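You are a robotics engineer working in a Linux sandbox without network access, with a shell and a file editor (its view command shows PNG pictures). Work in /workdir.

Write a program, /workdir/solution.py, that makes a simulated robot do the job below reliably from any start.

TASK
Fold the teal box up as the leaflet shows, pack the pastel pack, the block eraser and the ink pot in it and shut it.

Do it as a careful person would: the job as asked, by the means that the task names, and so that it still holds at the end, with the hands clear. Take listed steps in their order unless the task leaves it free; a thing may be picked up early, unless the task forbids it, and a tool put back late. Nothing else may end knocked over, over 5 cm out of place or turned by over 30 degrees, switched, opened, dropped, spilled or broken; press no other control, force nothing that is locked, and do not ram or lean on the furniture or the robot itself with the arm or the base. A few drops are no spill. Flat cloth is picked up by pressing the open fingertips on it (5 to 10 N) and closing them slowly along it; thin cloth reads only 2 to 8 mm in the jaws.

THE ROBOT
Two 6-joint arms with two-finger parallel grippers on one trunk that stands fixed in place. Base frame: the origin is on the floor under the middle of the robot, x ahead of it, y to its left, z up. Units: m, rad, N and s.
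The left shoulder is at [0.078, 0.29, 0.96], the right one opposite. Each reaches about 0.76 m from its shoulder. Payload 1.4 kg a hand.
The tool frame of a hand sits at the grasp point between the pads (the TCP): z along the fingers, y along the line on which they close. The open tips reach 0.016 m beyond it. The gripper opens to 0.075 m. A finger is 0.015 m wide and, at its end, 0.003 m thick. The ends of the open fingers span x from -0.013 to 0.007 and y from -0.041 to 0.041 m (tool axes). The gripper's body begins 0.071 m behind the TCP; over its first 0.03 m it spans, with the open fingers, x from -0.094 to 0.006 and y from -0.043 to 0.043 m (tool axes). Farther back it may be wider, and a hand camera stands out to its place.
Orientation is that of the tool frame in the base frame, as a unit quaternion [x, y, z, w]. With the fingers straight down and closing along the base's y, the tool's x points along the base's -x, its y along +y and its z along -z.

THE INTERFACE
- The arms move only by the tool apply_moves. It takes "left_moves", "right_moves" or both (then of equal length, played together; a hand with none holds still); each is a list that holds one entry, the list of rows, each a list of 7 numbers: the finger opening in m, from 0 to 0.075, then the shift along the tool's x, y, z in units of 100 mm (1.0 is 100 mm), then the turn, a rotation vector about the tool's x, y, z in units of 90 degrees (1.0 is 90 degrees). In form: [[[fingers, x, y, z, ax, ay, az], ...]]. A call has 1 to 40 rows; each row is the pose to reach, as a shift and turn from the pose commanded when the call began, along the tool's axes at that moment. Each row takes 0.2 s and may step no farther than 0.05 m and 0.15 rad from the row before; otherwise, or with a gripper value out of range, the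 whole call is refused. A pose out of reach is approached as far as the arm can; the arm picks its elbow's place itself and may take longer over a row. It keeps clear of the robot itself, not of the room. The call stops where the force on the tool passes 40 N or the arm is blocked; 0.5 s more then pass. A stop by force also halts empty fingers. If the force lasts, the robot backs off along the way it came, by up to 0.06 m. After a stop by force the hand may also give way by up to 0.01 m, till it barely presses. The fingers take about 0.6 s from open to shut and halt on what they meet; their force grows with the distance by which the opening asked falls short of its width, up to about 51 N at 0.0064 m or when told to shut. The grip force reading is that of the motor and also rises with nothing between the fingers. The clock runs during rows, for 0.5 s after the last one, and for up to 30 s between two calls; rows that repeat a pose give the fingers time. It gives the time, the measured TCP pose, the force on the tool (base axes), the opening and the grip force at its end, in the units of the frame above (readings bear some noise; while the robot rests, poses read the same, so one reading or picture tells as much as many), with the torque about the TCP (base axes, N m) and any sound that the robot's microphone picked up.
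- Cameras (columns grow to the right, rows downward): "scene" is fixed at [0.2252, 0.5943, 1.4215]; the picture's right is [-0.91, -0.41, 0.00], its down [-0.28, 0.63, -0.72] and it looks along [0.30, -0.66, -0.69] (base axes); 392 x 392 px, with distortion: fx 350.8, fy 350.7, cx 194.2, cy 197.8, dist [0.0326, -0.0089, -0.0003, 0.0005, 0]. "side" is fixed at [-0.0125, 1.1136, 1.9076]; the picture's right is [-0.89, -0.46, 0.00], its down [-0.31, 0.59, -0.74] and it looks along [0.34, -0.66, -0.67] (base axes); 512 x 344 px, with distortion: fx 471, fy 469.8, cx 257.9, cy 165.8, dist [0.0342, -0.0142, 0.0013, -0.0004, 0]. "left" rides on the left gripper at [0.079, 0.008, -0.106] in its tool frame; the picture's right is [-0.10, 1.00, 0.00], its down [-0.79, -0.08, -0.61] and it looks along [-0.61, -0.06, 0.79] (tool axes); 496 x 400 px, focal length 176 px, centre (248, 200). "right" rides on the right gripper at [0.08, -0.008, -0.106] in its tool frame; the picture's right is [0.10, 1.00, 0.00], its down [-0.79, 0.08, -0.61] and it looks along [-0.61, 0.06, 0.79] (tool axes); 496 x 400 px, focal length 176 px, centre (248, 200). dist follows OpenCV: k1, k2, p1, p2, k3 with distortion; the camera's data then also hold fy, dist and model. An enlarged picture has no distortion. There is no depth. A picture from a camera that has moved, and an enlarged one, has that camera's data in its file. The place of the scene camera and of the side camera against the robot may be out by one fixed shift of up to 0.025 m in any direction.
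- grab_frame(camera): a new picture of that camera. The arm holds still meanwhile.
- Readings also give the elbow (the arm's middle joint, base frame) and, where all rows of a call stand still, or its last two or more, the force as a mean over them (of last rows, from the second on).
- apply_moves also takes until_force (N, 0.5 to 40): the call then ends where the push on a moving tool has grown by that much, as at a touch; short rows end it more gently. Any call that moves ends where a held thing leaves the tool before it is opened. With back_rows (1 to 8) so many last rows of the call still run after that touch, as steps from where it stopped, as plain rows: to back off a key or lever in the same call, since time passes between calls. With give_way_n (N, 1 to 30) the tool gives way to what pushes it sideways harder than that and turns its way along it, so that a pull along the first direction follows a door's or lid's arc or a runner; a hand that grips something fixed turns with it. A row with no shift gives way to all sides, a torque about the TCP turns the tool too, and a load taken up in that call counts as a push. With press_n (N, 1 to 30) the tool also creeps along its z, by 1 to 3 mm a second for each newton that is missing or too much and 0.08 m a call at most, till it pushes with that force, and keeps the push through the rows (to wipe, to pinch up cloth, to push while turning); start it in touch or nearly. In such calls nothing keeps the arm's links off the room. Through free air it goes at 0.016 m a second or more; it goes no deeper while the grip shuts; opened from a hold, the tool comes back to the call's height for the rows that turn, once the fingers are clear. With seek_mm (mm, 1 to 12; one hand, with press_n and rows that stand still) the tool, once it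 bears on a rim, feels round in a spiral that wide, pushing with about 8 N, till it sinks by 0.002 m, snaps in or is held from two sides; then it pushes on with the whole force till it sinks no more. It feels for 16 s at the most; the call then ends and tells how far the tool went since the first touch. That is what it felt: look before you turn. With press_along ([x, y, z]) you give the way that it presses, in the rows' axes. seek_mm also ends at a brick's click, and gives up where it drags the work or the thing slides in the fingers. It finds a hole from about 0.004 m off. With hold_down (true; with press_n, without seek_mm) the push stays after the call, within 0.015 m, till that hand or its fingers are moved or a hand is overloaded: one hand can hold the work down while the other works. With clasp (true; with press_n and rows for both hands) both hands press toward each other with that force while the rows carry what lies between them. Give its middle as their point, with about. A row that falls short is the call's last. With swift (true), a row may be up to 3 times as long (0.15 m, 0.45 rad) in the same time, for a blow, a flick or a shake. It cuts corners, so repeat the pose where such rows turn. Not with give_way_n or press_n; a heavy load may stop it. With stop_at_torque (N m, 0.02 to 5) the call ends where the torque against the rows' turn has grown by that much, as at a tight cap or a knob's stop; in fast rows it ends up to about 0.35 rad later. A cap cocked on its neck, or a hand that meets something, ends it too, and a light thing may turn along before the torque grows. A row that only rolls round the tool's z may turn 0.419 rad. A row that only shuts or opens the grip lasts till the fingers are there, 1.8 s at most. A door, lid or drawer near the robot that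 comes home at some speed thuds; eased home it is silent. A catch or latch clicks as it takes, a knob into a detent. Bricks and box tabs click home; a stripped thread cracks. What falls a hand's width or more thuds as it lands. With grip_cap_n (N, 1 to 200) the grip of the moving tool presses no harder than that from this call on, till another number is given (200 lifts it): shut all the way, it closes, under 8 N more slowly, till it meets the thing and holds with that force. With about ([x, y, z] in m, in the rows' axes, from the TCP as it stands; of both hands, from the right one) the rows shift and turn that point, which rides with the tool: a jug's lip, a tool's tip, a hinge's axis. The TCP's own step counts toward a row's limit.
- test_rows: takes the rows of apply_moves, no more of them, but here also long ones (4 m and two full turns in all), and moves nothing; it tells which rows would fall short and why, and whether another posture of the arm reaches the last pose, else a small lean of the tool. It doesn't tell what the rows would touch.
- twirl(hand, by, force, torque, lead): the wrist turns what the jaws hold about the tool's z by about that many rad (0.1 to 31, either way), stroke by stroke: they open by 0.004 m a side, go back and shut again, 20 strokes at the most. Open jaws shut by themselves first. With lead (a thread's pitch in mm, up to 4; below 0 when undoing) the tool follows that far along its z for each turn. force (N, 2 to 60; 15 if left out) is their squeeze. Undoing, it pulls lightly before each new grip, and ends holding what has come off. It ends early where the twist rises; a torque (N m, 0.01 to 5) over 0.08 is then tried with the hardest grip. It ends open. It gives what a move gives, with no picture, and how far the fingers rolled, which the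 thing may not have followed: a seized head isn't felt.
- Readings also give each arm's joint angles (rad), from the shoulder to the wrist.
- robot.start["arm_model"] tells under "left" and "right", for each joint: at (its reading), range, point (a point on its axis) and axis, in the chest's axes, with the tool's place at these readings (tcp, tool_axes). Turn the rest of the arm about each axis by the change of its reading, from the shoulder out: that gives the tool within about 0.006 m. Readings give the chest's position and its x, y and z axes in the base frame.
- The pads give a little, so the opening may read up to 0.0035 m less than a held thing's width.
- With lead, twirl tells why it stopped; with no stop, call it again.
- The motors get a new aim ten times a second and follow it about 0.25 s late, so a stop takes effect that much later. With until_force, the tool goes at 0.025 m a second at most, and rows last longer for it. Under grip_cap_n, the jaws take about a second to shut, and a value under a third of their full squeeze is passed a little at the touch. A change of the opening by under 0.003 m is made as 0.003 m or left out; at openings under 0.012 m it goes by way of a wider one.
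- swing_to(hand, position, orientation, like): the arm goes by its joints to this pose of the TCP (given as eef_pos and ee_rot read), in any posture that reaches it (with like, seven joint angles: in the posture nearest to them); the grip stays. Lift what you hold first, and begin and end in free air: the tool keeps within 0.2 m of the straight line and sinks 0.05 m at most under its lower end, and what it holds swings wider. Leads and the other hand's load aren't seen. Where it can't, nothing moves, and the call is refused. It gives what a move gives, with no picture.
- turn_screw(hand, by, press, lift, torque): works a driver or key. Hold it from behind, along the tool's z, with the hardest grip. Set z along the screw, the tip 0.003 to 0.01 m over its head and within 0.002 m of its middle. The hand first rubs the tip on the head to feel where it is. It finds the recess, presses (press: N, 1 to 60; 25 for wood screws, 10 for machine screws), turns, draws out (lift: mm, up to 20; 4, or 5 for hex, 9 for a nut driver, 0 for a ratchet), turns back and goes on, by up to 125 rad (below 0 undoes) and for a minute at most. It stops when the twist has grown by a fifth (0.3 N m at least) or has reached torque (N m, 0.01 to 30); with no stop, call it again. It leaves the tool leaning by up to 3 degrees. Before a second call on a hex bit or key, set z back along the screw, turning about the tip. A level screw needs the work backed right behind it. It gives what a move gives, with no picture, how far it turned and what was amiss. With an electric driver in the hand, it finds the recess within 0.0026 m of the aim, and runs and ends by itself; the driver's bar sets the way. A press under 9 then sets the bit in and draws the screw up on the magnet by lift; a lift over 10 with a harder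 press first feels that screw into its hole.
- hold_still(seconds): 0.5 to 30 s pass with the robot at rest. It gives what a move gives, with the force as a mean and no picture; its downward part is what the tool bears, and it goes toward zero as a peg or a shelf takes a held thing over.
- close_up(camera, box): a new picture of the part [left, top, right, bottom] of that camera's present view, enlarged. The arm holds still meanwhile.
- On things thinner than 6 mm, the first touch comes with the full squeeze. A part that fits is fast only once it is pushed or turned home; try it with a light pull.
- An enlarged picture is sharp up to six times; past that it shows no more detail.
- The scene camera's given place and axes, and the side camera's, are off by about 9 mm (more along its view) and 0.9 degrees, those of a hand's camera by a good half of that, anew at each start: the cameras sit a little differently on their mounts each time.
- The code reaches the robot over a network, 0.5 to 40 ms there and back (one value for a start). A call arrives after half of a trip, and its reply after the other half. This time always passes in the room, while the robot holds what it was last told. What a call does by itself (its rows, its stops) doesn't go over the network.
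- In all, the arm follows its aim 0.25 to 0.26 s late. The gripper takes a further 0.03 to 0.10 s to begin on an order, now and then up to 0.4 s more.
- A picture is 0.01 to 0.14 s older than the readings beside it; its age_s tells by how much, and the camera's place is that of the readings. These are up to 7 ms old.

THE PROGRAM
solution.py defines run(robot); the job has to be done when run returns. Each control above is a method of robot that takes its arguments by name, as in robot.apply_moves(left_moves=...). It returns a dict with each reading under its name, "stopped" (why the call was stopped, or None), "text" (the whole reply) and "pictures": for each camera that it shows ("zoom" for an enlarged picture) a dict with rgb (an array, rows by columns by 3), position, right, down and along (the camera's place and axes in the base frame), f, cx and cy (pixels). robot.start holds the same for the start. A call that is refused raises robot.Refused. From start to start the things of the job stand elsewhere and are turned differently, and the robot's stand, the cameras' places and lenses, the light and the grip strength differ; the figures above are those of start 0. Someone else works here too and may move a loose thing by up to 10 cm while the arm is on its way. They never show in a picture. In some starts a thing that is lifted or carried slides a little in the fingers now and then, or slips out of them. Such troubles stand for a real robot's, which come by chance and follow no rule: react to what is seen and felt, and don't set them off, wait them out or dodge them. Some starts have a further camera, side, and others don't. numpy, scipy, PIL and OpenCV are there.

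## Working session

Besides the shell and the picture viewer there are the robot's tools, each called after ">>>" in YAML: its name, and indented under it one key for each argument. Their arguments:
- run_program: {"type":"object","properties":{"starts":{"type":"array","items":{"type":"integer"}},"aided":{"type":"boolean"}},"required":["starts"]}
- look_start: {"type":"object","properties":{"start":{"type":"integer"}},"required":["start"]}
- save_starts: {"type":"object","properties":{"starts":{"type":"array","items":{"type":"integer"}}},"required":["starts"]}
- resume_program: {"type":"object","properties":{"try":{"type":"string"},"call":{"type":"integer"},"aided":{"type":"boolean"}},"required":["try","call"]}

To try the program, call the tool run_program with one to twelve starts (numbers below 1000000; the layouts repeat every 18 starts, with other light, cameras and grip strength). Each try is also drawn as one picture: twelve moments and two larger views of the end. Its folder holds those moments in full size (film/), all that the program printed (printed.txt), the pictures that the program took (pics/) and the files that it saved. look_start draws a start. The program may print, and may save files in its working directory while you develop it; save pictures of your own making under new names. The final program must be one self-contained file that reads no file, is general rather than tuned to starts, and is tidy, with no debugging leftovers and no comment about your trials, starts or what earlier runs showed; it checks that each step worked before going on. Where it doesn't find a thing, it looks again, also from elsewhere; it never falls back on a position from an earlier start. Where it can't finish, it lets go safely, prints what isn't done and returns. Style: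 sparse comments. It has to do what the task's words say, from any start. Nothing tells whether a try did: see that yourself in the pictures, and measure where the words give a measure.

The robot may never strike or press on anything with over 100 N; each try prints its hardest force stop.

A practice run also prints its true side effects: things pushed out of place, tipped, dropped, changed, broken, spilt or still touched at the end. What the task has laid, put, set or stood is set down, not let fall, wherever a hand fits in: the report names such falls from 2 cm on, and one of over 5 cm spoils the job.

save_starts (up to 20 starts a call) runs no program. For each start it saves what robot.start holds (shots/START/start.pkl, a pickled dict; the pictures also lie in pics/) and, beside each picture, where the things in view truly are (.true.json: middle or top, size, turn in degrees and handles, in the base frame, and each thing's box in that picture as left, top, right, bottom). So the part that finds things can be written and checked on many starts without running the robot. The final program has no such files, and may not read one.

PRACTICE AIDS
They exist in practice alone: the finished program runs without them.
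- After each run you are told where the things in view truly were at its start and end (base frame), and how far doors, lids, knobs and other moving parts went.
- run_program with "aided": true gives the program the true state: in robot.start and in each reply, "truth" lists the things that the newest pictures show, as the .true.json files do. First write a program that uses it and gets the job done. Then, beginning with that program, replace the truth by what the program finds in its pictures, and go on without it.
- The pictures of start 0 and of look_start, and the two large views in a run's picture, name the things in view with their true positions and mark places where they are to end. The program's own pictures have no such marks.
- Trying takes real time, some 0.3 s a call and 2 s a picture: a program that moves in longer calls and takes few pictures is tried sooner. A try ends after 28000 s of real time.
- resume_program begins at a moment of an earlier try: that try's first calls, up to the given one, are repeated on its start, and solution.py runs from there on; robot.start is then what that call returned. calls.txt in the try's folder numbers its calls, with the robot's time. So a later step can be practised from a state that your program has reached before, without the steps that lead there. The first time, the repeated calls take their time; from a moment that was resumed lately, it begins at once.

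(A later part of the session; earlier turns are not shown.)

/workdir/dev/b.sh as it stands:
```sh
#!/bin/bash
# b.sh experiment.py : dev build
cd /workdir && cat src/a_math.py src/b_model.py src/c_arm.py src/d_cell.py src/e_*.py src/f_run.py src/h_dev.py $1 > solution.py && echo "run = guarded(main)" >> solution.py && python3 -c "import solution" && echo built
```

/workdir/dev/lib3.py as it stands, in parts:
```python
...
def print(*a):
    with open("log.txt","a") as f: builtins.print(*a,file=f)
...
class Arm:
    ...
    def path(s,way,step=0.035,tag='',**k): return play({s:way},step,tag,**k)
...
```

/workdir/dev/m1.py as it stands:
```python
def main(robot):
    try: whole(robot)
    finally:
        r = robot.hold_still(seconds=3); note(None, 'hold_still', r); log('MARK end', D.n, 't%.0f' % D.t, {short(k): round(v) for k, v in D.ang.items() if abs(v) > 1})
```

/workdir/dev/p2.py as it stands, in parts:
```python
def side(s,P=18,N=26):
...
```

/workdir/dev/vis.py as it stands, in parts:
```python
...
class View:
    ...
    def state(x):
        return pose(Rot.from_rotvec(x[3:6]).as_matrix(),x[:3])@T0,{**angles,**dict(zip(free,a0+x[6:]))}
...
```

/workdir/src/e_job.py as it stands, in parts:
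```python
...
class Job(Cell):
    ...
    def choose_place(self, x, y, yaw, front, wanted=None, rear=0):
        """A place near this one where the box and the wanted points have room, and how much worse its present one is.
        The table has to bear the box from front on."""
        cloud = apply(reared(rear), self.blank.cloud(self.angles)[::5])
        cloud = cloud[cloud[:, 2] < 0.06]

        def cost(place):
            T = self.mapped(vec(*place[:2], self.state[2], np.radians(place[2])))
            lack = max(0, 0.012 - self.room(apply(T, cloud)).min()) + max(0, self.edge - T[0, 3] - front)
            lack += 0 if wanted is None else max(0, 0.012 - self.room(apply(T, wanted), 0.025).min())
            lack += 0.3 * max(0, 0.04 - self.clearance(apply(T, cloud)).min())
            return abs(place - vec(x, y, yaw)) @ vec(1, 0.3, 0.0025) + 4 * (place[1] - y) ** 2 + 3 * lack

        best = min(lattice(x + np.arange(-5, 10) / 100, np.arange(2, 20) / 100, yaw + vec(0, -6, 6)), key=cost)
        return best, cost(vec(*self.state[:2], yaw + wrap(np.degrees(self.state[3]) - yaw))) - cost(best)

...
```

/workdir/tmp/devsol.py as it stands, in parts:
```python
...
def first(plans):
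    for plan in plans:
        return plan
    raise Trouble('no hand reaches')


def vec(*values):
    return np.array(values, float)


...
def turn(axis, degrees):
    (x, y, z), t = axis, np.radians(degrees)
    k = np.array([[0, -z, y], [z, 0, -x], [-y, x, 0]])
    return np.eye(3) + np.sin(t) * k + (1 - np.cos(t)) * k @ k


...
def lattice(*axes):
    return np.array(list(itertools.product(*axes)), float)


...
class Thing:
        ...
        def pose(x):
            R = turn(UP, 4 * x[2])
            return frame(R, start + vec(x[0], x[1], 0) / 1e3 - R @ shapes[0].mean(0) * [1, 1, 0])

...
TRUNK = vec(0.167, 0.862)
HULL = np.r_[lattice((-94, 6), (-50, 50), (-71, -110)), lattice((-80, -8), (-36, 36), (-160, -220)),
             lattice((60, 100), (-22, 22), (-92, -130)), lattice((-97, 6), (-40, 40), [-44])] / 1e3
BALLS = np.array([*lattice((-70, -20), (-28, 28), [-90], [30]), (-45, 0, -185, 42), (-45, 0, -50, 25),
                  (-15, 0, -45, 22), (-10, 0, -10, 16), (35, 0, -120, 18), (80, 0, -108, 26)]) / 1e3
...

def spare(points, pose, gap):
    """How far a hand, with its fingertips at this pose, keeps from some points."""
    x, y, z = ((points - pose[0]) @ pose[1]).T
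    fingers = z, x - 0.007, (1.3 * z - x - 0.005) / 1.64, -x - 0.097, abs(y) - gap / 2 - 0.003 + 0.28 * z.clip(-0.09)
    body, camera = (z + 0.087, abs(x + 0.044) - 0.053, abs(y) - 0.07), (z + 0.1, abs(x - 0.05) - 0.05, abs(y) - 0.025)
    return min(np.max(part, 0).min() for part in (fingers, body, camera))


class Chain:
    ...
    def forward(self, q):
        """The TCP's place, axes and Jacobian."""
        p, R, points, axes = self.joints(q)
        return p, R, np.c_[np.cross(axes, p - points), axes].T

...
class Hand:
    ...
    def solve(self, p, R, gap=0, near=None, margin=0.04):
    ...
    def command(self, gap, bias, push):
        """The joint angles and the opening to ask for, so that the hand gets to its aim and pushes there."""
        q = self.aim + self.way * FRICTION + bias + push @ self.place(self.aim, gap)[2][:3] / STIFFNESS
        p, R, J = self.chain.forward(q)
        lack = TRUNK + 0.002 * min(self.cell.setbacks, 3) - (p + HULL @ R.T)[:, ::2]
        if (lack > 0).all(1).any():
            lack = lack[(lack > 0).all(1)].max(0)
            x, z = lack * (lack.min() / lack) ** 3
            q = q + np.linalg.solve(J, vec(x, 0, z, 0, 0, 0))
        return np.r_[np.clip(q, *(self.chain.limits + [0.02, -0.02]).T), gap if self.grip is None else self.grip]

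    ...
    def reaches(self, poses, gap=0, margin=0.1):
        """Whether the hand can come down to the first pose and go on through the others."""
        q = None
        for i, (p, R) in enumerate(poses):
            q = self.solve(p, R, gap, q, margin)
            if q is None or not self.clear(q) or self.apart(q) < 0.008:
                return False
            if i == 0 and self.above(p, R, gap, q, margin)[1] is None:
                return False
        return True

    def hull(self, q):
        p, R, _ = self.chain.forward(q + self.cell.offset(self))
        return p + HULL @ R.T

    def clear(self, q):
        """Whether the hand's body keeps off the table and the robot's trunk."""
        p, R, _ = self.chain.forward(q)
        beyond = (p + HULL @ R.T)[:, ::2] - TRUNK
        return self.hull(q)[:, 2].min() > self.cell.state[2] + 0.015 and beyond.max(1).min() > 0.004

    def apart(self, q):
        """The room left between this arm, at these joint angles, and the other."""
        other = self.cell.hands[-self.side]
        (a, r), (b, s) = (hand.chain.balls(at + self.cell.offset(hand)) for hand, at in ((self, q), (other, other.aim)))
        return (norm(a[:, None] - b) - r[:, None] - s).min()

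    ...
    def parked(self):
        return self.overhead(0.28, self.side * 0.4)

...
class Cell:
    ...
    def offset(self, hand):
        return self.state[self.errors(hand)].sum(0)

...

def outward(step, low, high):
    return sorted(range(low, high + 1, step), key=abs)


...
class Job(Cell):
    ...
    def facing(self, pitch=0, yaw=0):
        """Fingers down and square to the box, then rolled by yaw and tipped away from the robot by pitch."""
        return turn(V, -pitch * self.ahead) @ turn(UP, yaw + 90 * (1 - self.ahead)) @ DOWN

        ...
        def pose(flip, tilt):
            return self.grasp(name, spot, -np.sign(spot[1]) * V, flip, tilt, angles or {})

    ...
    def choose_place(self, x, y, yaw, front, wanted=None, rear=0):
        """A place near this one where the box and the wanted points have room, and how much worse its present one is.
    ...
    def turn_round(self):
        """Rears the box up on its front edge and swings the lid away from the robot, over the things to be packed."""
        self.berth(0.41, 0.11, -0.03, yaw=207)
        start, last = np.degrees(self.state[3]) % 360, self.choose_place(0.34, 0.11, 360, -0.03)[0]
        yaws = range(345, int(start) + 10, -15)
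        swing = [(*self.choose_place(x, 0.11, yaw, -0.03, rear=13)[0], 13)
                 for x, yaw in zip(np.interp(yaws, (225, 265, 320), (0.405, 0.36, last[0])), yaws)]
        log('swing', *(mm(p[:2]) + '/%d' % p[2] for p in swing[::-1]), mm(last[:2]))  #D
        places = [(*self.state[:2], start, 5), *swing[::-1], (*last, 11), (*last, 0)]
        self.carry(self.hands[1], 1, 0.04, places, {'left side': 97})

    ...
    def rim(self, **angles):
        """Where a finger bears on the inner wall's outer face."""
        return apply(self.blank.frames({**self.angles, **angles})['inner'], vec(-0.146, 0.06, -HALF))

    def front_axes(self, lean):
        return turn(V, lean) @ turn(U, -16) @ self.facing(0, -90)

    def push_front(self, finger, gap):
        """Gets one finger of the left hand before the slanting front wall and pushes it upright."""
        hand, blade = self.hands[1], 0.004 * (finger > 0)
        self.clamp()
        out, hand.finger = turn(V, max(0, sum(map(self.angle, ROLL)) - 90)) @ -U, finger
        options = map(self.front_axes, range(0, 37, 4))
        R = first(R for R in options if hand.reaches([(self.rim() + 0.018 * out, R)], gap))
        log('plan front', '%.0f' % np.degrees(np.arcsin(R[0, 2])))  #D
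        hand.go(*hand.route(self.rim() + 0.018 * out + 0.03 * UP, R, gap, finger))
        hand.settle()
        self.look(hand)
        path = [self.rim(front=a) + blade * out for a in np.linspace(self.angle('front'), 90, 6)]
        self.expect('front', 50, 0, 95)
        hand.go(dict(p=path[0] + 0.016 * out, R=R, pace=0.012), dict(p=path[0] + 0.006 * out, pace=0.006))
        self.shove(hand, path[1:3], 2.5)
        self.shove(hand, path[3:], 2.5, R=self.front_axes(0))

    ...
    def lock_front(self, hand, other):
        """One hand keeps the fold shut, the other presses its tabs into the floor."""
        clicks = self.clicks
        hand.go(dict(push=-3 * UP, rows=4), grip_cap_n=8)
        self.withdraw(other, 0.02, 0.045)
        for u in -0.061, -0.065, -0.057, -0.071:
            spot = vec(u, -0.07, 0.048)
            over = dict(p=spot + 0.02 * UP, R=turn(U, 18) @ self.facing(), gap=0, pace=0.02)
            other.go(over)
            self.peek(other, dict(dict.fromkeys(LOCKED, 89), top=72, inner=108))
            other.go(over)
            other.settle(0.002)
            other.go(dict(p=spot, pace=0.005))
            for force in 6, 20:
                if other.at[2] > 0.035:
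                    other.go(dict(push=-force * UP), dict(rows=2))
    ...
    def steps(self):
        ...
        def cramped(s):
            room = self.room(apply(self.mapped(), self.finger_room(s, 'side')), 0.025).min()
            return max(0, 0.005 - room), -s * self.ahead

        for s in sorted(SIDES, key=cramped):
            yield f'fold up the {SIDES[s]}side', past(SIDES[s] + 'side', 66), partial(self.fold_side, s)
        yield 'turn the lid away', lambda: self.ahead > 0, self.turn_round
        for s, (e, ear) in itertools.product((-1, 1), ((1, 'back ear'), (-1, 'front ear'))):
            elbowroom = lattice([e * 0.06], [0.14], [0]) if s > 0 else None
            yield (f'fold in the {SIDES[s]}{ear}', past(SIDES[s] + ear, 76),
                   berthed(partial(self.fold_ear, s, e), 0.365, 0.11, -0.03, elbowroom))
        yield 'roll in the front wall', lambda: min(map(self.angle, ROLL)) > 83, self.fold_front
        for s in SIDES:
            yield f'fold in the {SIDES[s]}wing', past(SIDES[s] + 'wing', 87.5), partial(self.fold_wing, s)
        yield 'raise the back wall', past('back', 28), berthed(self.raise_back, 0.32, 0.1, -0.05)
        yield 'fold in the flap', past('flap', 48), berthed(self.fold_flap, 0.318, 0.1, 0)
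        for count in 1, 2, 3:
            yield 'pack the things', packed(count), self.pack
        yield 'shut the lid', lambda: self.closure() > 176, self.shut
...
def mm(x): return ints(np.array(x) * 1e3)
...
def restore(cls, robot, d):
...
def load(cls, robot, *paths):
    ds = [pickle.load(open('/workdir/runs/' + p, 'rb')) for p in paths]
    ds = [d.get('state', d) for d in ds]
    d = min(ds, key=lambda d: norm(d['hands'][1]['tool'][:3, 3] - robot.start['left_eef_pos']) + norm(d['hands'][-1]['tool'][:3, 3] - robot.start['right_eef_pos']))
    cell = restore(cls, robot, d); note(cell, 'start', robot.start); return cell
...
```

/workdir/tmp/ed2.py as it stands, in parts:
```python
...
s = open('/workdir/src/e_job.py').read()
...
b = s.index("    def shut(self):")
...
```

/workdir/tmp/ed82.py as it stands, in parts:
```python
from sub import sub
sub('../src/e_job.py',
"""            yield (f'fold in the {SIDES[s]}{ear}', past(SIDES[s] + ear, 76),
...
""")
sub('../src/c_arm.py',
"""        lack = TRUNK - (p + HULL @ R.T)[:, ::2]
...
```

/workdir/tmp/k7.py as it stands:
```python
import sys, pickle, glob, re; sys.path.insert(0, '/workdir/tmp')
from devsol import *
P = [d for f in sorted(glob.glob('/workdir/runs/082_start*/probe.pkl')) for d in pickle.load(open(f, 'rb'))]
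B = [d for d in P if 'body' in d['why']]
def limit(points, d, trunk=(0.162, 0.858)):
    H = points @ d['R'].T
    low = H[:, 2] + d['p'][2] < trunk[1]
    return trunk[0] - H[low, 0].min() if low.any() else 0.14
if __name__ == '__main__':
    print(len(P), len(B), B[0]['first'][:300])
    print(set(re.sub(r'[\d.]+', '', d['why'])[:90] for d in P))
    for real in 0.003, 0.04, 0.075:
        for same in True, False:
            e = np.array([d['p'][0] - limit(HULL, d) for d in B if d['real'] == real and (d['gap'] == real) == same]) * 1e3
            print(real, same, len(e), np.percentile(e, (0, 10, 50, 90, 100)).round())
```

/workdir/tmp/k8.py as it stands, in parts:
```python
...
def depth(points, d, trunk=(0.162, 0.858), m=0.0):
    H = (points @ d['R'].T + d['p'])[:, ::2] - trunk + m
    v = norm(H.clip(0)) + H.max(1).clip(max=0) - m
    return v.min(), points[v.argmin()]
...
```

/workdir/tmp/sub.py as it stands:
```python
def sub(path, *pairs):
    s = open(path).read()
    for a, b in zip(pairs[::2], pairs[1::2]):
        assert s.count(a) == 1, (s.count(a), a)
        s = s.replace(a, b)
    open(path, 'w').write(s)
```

View /workdir/tmp/v.png

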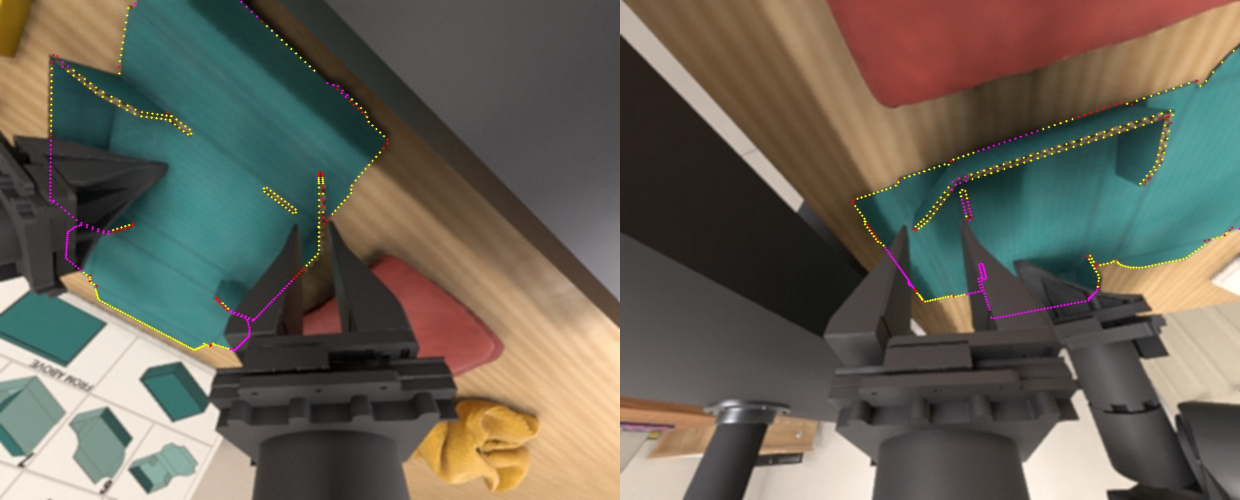

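```bash
cd /workdir/tmp && sed -n 215,223p ../runs/081_start156/calls.txt && cat > k10.py <<'E'
from k8 import *
import devsol as S
S.say = lambda *a: None; S.log = lambda *a: None
def model(gap, n=9):
    z = np.linspace(16, -60, n)
    half, blade = gap * 500 + np.interp(z, (-60, -31, 16), (25, 14, 2)), np.interp(z, (-60, -31, 16), (-97, -52, -12))
    F = [(x, s * y, h) for b, y, h in zip(blade, half, z) for x in (b, 6) for s in (1, -1)]
    return np.r_[F, lattice((-92, 4), (-38, 38), (-68, -95)), lattice((60, 92), (-17, 17), (-100, -115, -130))] / 1e3
def dep(h, q, gap):
    p, R, _ = h.chain.forward(q); v, pt = depth(model(gap), dict(R=R, p=p), (0.162, 0.859)); return '%.0f@%s' % (v * 1e3, mm(pt))
for f in '081_start156/look_220', '081_start156/look_247':
    d = pickle.load(open('/workdir/runs/%s.pkl' % f, 'rb'))
    j = restore(Job, None, d['state']); h = j.hands[1]
    print(f, 'q', h.q, 'told-q', mm(h.told - h.q), 'aim-q', mm(h.aim - h.q), 'bias', mm(h.bias), 'offset', mm(j.offset(h)), 'limits', h.chain.limits.T)
    p, R = h.goal
    for t in 0, 0.012, 0.024, 0.035:
        q = h.solve(p + t * R[:, 2], R, h.gap, h.aim)
        print('  ', t, 'apart %.0f' % (1e3 * h.apart(q)), 'read', dep(h, q, h.gap), 'true', dep(h, q + j.offset(h), h.gap), q)
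for f in '081_start192/look_262', '081_start192/look_321', '081_start192/look_339', '081_start192/look_388', '081_start192/look_396', '081_start156/look_278':
    d = pickle.load(open('/workdir/runs/%s.pkl' % f, 'rb'))
    j = restore(Job, None, d['state']); h = j.hands[1]
    print(f, 'told', dep(h, h.told, h.gap), 'aim', dep(h, h.aim, h.gap), 'true', dep(h, h.q + j.offset(h), h.gap))
E
python3 k10.py
```

```text
215 399.4 s grab_frame
216 407.6 s apply_moves
217 408.4 s apply_moves
218 409.1 s apply_moves
219 409.8 s apply_moves
220 409.8 s grab_frame
221 412.3 s apply_moves
222 413.1 s swing_to
223 413.8 s swing_to
081_start156/look_220 q [ 0.755  0.047  2.435  0.539  1.441 -1.053] told-q 5,-20,-7,16,-12,-8 aim-q 1,0,4,3,0,2 bias 0,0,0,-1,0,0 offset 6,-23,19,-1,1,13 limits [[-2.583 -1.536  0.38  -1.536  0.035 -2.059]
 [ 3.019  2.059  3.054  1.536  3.107  2.059]]
   0 apart 77 read 32@-68,-36,-41 true 29@-68,-36,-41 [ 0.756  0.047  2.439  0.542  1.441 -1.051]
   0.012 apart 74 read 26@-82,-39,-50 true 23@-82,-39,-50 [ 0.762  0.088  2.457  0.483  1.442 -1.045]
   0.024 apart 71 read 20@-97,-43,-60 true 18@-97,-43,-60 [ 0.769  0.133  2.472  0.423  1.443 -1.038]
   0.035 apart 67 read 15@-97,-43,-60 true 12@-97,-43,-60 [ 0.775  0.176  2.483  0.368  1.444 -1.032]
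081_start156/look_247 q [ 0.711 -0.013  2.497  0.535  1.444 -1.154] told-q 7,-13,-19,-7,10,-4 aim-q 4,7,-8,13,-2,6 bias 0,0,0,-6,0,0 offset 7,-22,24,-6,-2,13 limits [[-2.583 -1.536  0.38  -1.536  0.035 -2.059]
 [ 3.019  2.059  3.054  1.536  3.107  2.059]]
   0 apart 83 read 29@-68,-36,-41 true 25@-68,-36,-41 [ 0.715 -0.007  2.488  0.548  1.443 -1.148]
   0.012 apart 80 read 22@-82,-39,-50 true 18@-82,-39,-50 [ 0.722  0.036  2.507  0.485  1.444 -1.141]
   0.024 apart 78 read 16@-97,-43,-60 true 13@-82,-39,-50 [ 0.729  0.083  2.523  0.422  1.444 -1.134]
   0.035 apart 73 read 11@-97,-43,-60 true 6@-97,-43,-60 [ 0.735  0.128  2.535  0.363  1.445 -1.128]
081_start192/look_262 told 1@6,-44,-32 aim 6@6,-44,-32 true 1@6,-44,-32
081_start192/look_321 told 4@6,-44,-32 aim 5@6,-44,-32 true 1@6,-44,-32
081_start192/look_339 told 2@6,-44,-32 aim 7@6,-44,-32 true 4@6,-44,-32
081_start192/look_388 told 17@6,-48,-41 aim 12@6,-44,-32 true 7@6,-44,-32
081_start192/look_396 told 28@6,-2,16 aim 33@6,-2,16 true 28@6,-2,16
081_start156/look_278 told 7@6,-44,-32 aim 6@6,-44,-32 true 3@6,-44,-32
```

```bash
cd /workdir/tmp && cat > ed83.py <<'E'
from sub import sub
sub('../src/c_arm.py',
"""BALLS = np.array""",
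"""FINGERS = np.vstack([lattice((blade, 6), (-half, half), [z]) for blade, half, z in np.r_[
    np.linspace((-12, 2, 16), (-52, 14, -31), 5), np.linspace((-52, 14, -31), (-97, 25, -60), 4)[1:]]]) / 1e3
BALLS = np.array""",
"""def spare(points, pose, gap):
""",
"""def trespass(pose, gap):
    \"\"\"By how much each point of a hand, with its TCP at this pose, is nearer and lower than the trunk allows.\"\"\"
    points = np.r_[HULL, FINGERS + np.sign(FINGERS) * V * gap / 2]
    return TRUNK - (pose[0] + points @ pose[1].T)[:, ::2]


def spare(points, pose, gap):
""",
"""        lack = TRUNK + 0.002 * min(self.cell.setbacks, 3) - (p + HULL @ R.T)[:, ::2]
""",
"""        lack = trespass((p, R), max(gap, self.gap)) + 0.0015 * min(self.cell.setbacks, 3)
""",
"""            if q is None or not self.clear(q) or self.apart(q) < 0.008:
""",
"""            if q is None or not self.clear(q, gap) or self.apart(q) < 0.008:
""",
"""    def hull(self, q):
        p, R, _ = self.chain.forward(q + self.cell.offset(self))
        return p + HULL @ R.T

    def clear(self, q):
        \"\"\"Whether the hand's body keeps off the table and the robot's trunk.\"\"\"
        p, R, _ = self.chain.forward(q)
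        beyond = (p + HULL @ R.T)[:, ::2] - TRUNK
        return self.hull(q)[:, 2].min() > self.cell.state[2] + 0.015 and beyond.max(1).min() > 0.004
""",
"""    def clear(self, q, gap):
        \"\"\"Whether the hand's body keeps off the table and the robot's trunk.\"\"\"
        p, R, _ = self.chain.forward(q + self.cell.offset(self))
        height = (p + HULL @ R.T)[:, 2].min() - self.cell.state[2]
        return height > 0.015 and trespass(self.chain.forward(q), max(gap, 0.02)).min(1).max() < -0.004
""")
sub('../src/e_job.py',
"""        options = map(self.front_axes, range(0, 37, 4))
        R = first(R for R in options if hand.reaches([(self.rim() + 0.018 * out, R)], gap))
""",
"""        options = itertools.product((0.018, 0.012, 0.006), map(self.front_axes, range(0, 37, 4)))
        R = first(R for ahead, R in options if hand.reaches([(self.rim() + ahead * out, R)], gap))
""",
"""        clicks = self.clicks
""",
"""        clicks, pitch = self.clicks, np.interp(self.state[0], (0.32, 0.365), (-14, 0))
""",
"""R=turn(U, 18) @ self.facing(), gap=0, pace=0.02)""",
"""R=turn(U, 18) @ self.facing(pitch), gap=0, pace=0.02)""",
"""        start, last = np.degrees(self.state[3]) % 360, self.choose_place(0.34, 0.11, 360, -0.03)[0]
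""",
"""        start, last = np.degrees(self.state[3]) % 360, self.choose_place(0.34, 0.11, 360, -0.03, BESIDE)[0]
""",
"""            elbowroom = lattice([e * 0.06], [0.14], [0]) if s > 0 else None
""", "",
"""0.365, 0.11, -0.03, elbowroom))""", """0.365, 0.11, -0.03, BESIDE if s > 0 else None))""",
"""

def outward(""",
"""
# Where the left hand's outer finger goes while it works on the left side.
BESIDE = lattice((-0.06, 0.06), [0.14], [0])


def outward(""")
E
python3 ed83.py && cd .. && grep -n '\.hull(' src/*.py; sed -n 1,14p src/e_job.py; dev/b.sh dev/m1.py && cp solution.py tmp/devsol.py && cat > tmp/k11.py <<'E'
import sys, pickle, glob, os; sys.path.insert(0, '/workdir/tmp')
import devsol as S
from devsol import *
S.say = lambda *a: None; S.log = lambda *a: None
for d in sorted(glob.glob('/workdir/runs/07[89]_start*')):
    n = int(d.split('start')[1]); out = '%d L%d' % (n, n % 18)
    j = restore(Job, None, pickle.load(open(d + '/state_01.pkl', 'rb')))
    if j.ahead < 0: out += ' turn %s -> %s' % (mm(j.choose_place(0.34, 0.11, 360, -0.03)[0][:2]), mm(j.choose_place(0.34, 0.11, 360, -0.03, BESIDE)[0][:2]))
    j = restore(Job, None, pickle.load(open(d + '/state_04.pkl', 'rb')))
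    a, ga = j.choose_place(0.365, 0.11, 0, -0.03); b, gb = j.choose_place(0.365, 0.11, 0, -0.03, BESIDE)
    out += ' ears %s %.3f -> %s %.3f' % (mm(a[:2]), ga, mm(b[:2]), gb) if max(ga, gb) > 0.015 else ''
    if len(out) > 8: print(out)
for f in '081_start192/look_262', '081_start192/look_321', '081_start192/look_339', '081_start156/look_278', '079_start139/state_06':
    d = pickle.load(open('/workdir/runs/%s.pkl' % f, 'rb')); j = restore(Job, None, d.get('state', d)); h = j.hands[1]; h.finger = -1
    j.angles['front'] = 30; j.hands[-1].aim = j.hands[-1].parked()
    print(f, [(a, [l for l in range(0, 37, 4) if h.reaches([(j.rim() - a * U, j.front_axes(l))], 0.06)]) for a in (0.018, 0.012)])
E
python3 tmp/k11.py
```

```text
# ---------------------------------------------------------------- the job

ROLL = ['front', 'top', 'inner']
LOCKED = ROLL + [side + part for side in SIDES.values() for part in ('side', 'front ear')]
# The lid's fold at which its flap hangs clear above the front wall.
AJAR = 64
# The middle of the crease, the panel's width, and how far to bend it so that it stays about upright.
PANELS = dict(side=(0, 0.1015, 0.0435, 131), wing=(0.162, 0.097, 0.0345, 155))

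# Where the left hand's outer finger goes while it works on the left side.
BESIDE = lattice((-0.06, 0.06), [0.14], [0])


def outward(step, low, high):
built
120 L12 turn 320,110 -> 300,60 ears 315,100 -0.002 -> 315,60 0.139
132 L6 ears 365,100 0.010 -> 365,70 0.037
134 L8 turn 340,110 -> 340,110
138 L12 turn 320,110 -> 320,60 ears 315,100 -0.002 -> 315,60 0.128
081_start192/look_262 [(0.018, [20, 24, 28, 32, 36]), (0.012, [16, 20, 24, 28, 32, 36])]
081_start192/look_321 [(0.018, [16, 20, 24, 28, 32, 36]), (0.012, [12, 16, 20, 24, 28, 32, 36])]
081_start192/look_339 [(0.018, [16, 20, 24, 28, 32, 36]), (0.012, [12, 16, 20, 24, 28, 32, 36])]
081_start156/look_278 [(0.018, [20, 24, 28, 32, 36]), (0.012, [12, 16, 20, 24, 28, 32, 36])]
079_start139/state_06 [(0.018, [4, 8, 12, 16, 20, 24, 28, 32, 36]), (0.012, [0, 4, 8, 12, 16, 20, 24, 28, 32, 36])]
```

```bash
cd /workdir && cat runs/07[89]_start*/log.txt runs/081_start*/log.txt | grep -E '^berth' | awk '{split($2,a,","); print a[1]}' | sort -n | uniq -c | tr '\n' ';'; grep -h '^swing' runs/07[89]_start*/log.txt runs/081_start*/log.txt | cut -c1-200; cd tmp && cat > ed84.py <<'E'
from sub import sub
sub('../src/e_job.py',
"""        best = min(lattice(x + np.arange(-5, 10) / 100, np.arange(2, 20) / 100, yaw + vec(0, -6, 6)), key=cost)
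""",
"""        depths = np.maximum(x + np.arange(-5, 10) / 100, min(x, 0.322))
        best = min(lattice(depths, np.arange(2, 20) / 100, yaw + vec(0, -6, 6)), key=cost)
""",
"""155))

# Where""", """155))
# Where""")
E
python3 ed84.py && cd .. && dev/b.sh dev/m1.py
```

```text
      2 302;     34 312;      2 315;     10 318;      8 320;      1 323;      5 325;      1 332;      1 338;      1 340;      1 350;     28 360;     37 365;      1 370;      4 373;      8 380;      9 385;      2 390;      6 410;      1 415;      5 420;      2 430;      1 440;      1 450;      1 470;swing 405,50/225 388,40/240 371,40/255 356,40/270 345,40/285 335,40/300 324,40/315 320,50/330 320,70/345 320,110
swing 405,110/225 388,110/240 371,110/255 358,110/270 353,110/285 347,110/300 342,110/315 340,110/330 340,110/345 340,110
swing 395,80/210 405,50/225 388,40/240 371,40/255 356,50/270 345,40/285 335,50/300 324,40/315 320,60/330 320,80/345 320,110
swing 395,80/210 405,50/225 388,40/240 371,40/255 356,50/270 345,40/285 335,50/300 324,40/315 320,60/330 320,80/345 320,110
swing 395,80/210 405,60/225 388,40/240 371,40/255 356,50/270 345,40/285 335,50/300 324,40/315 320,60/330 320,80/345 320,110
swing 405,50/225 388,40/240 371,40/255 356,40/270 345,40/285 335,40/300 324,40/315 320,50/330 320,80/345 320,110
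built
```

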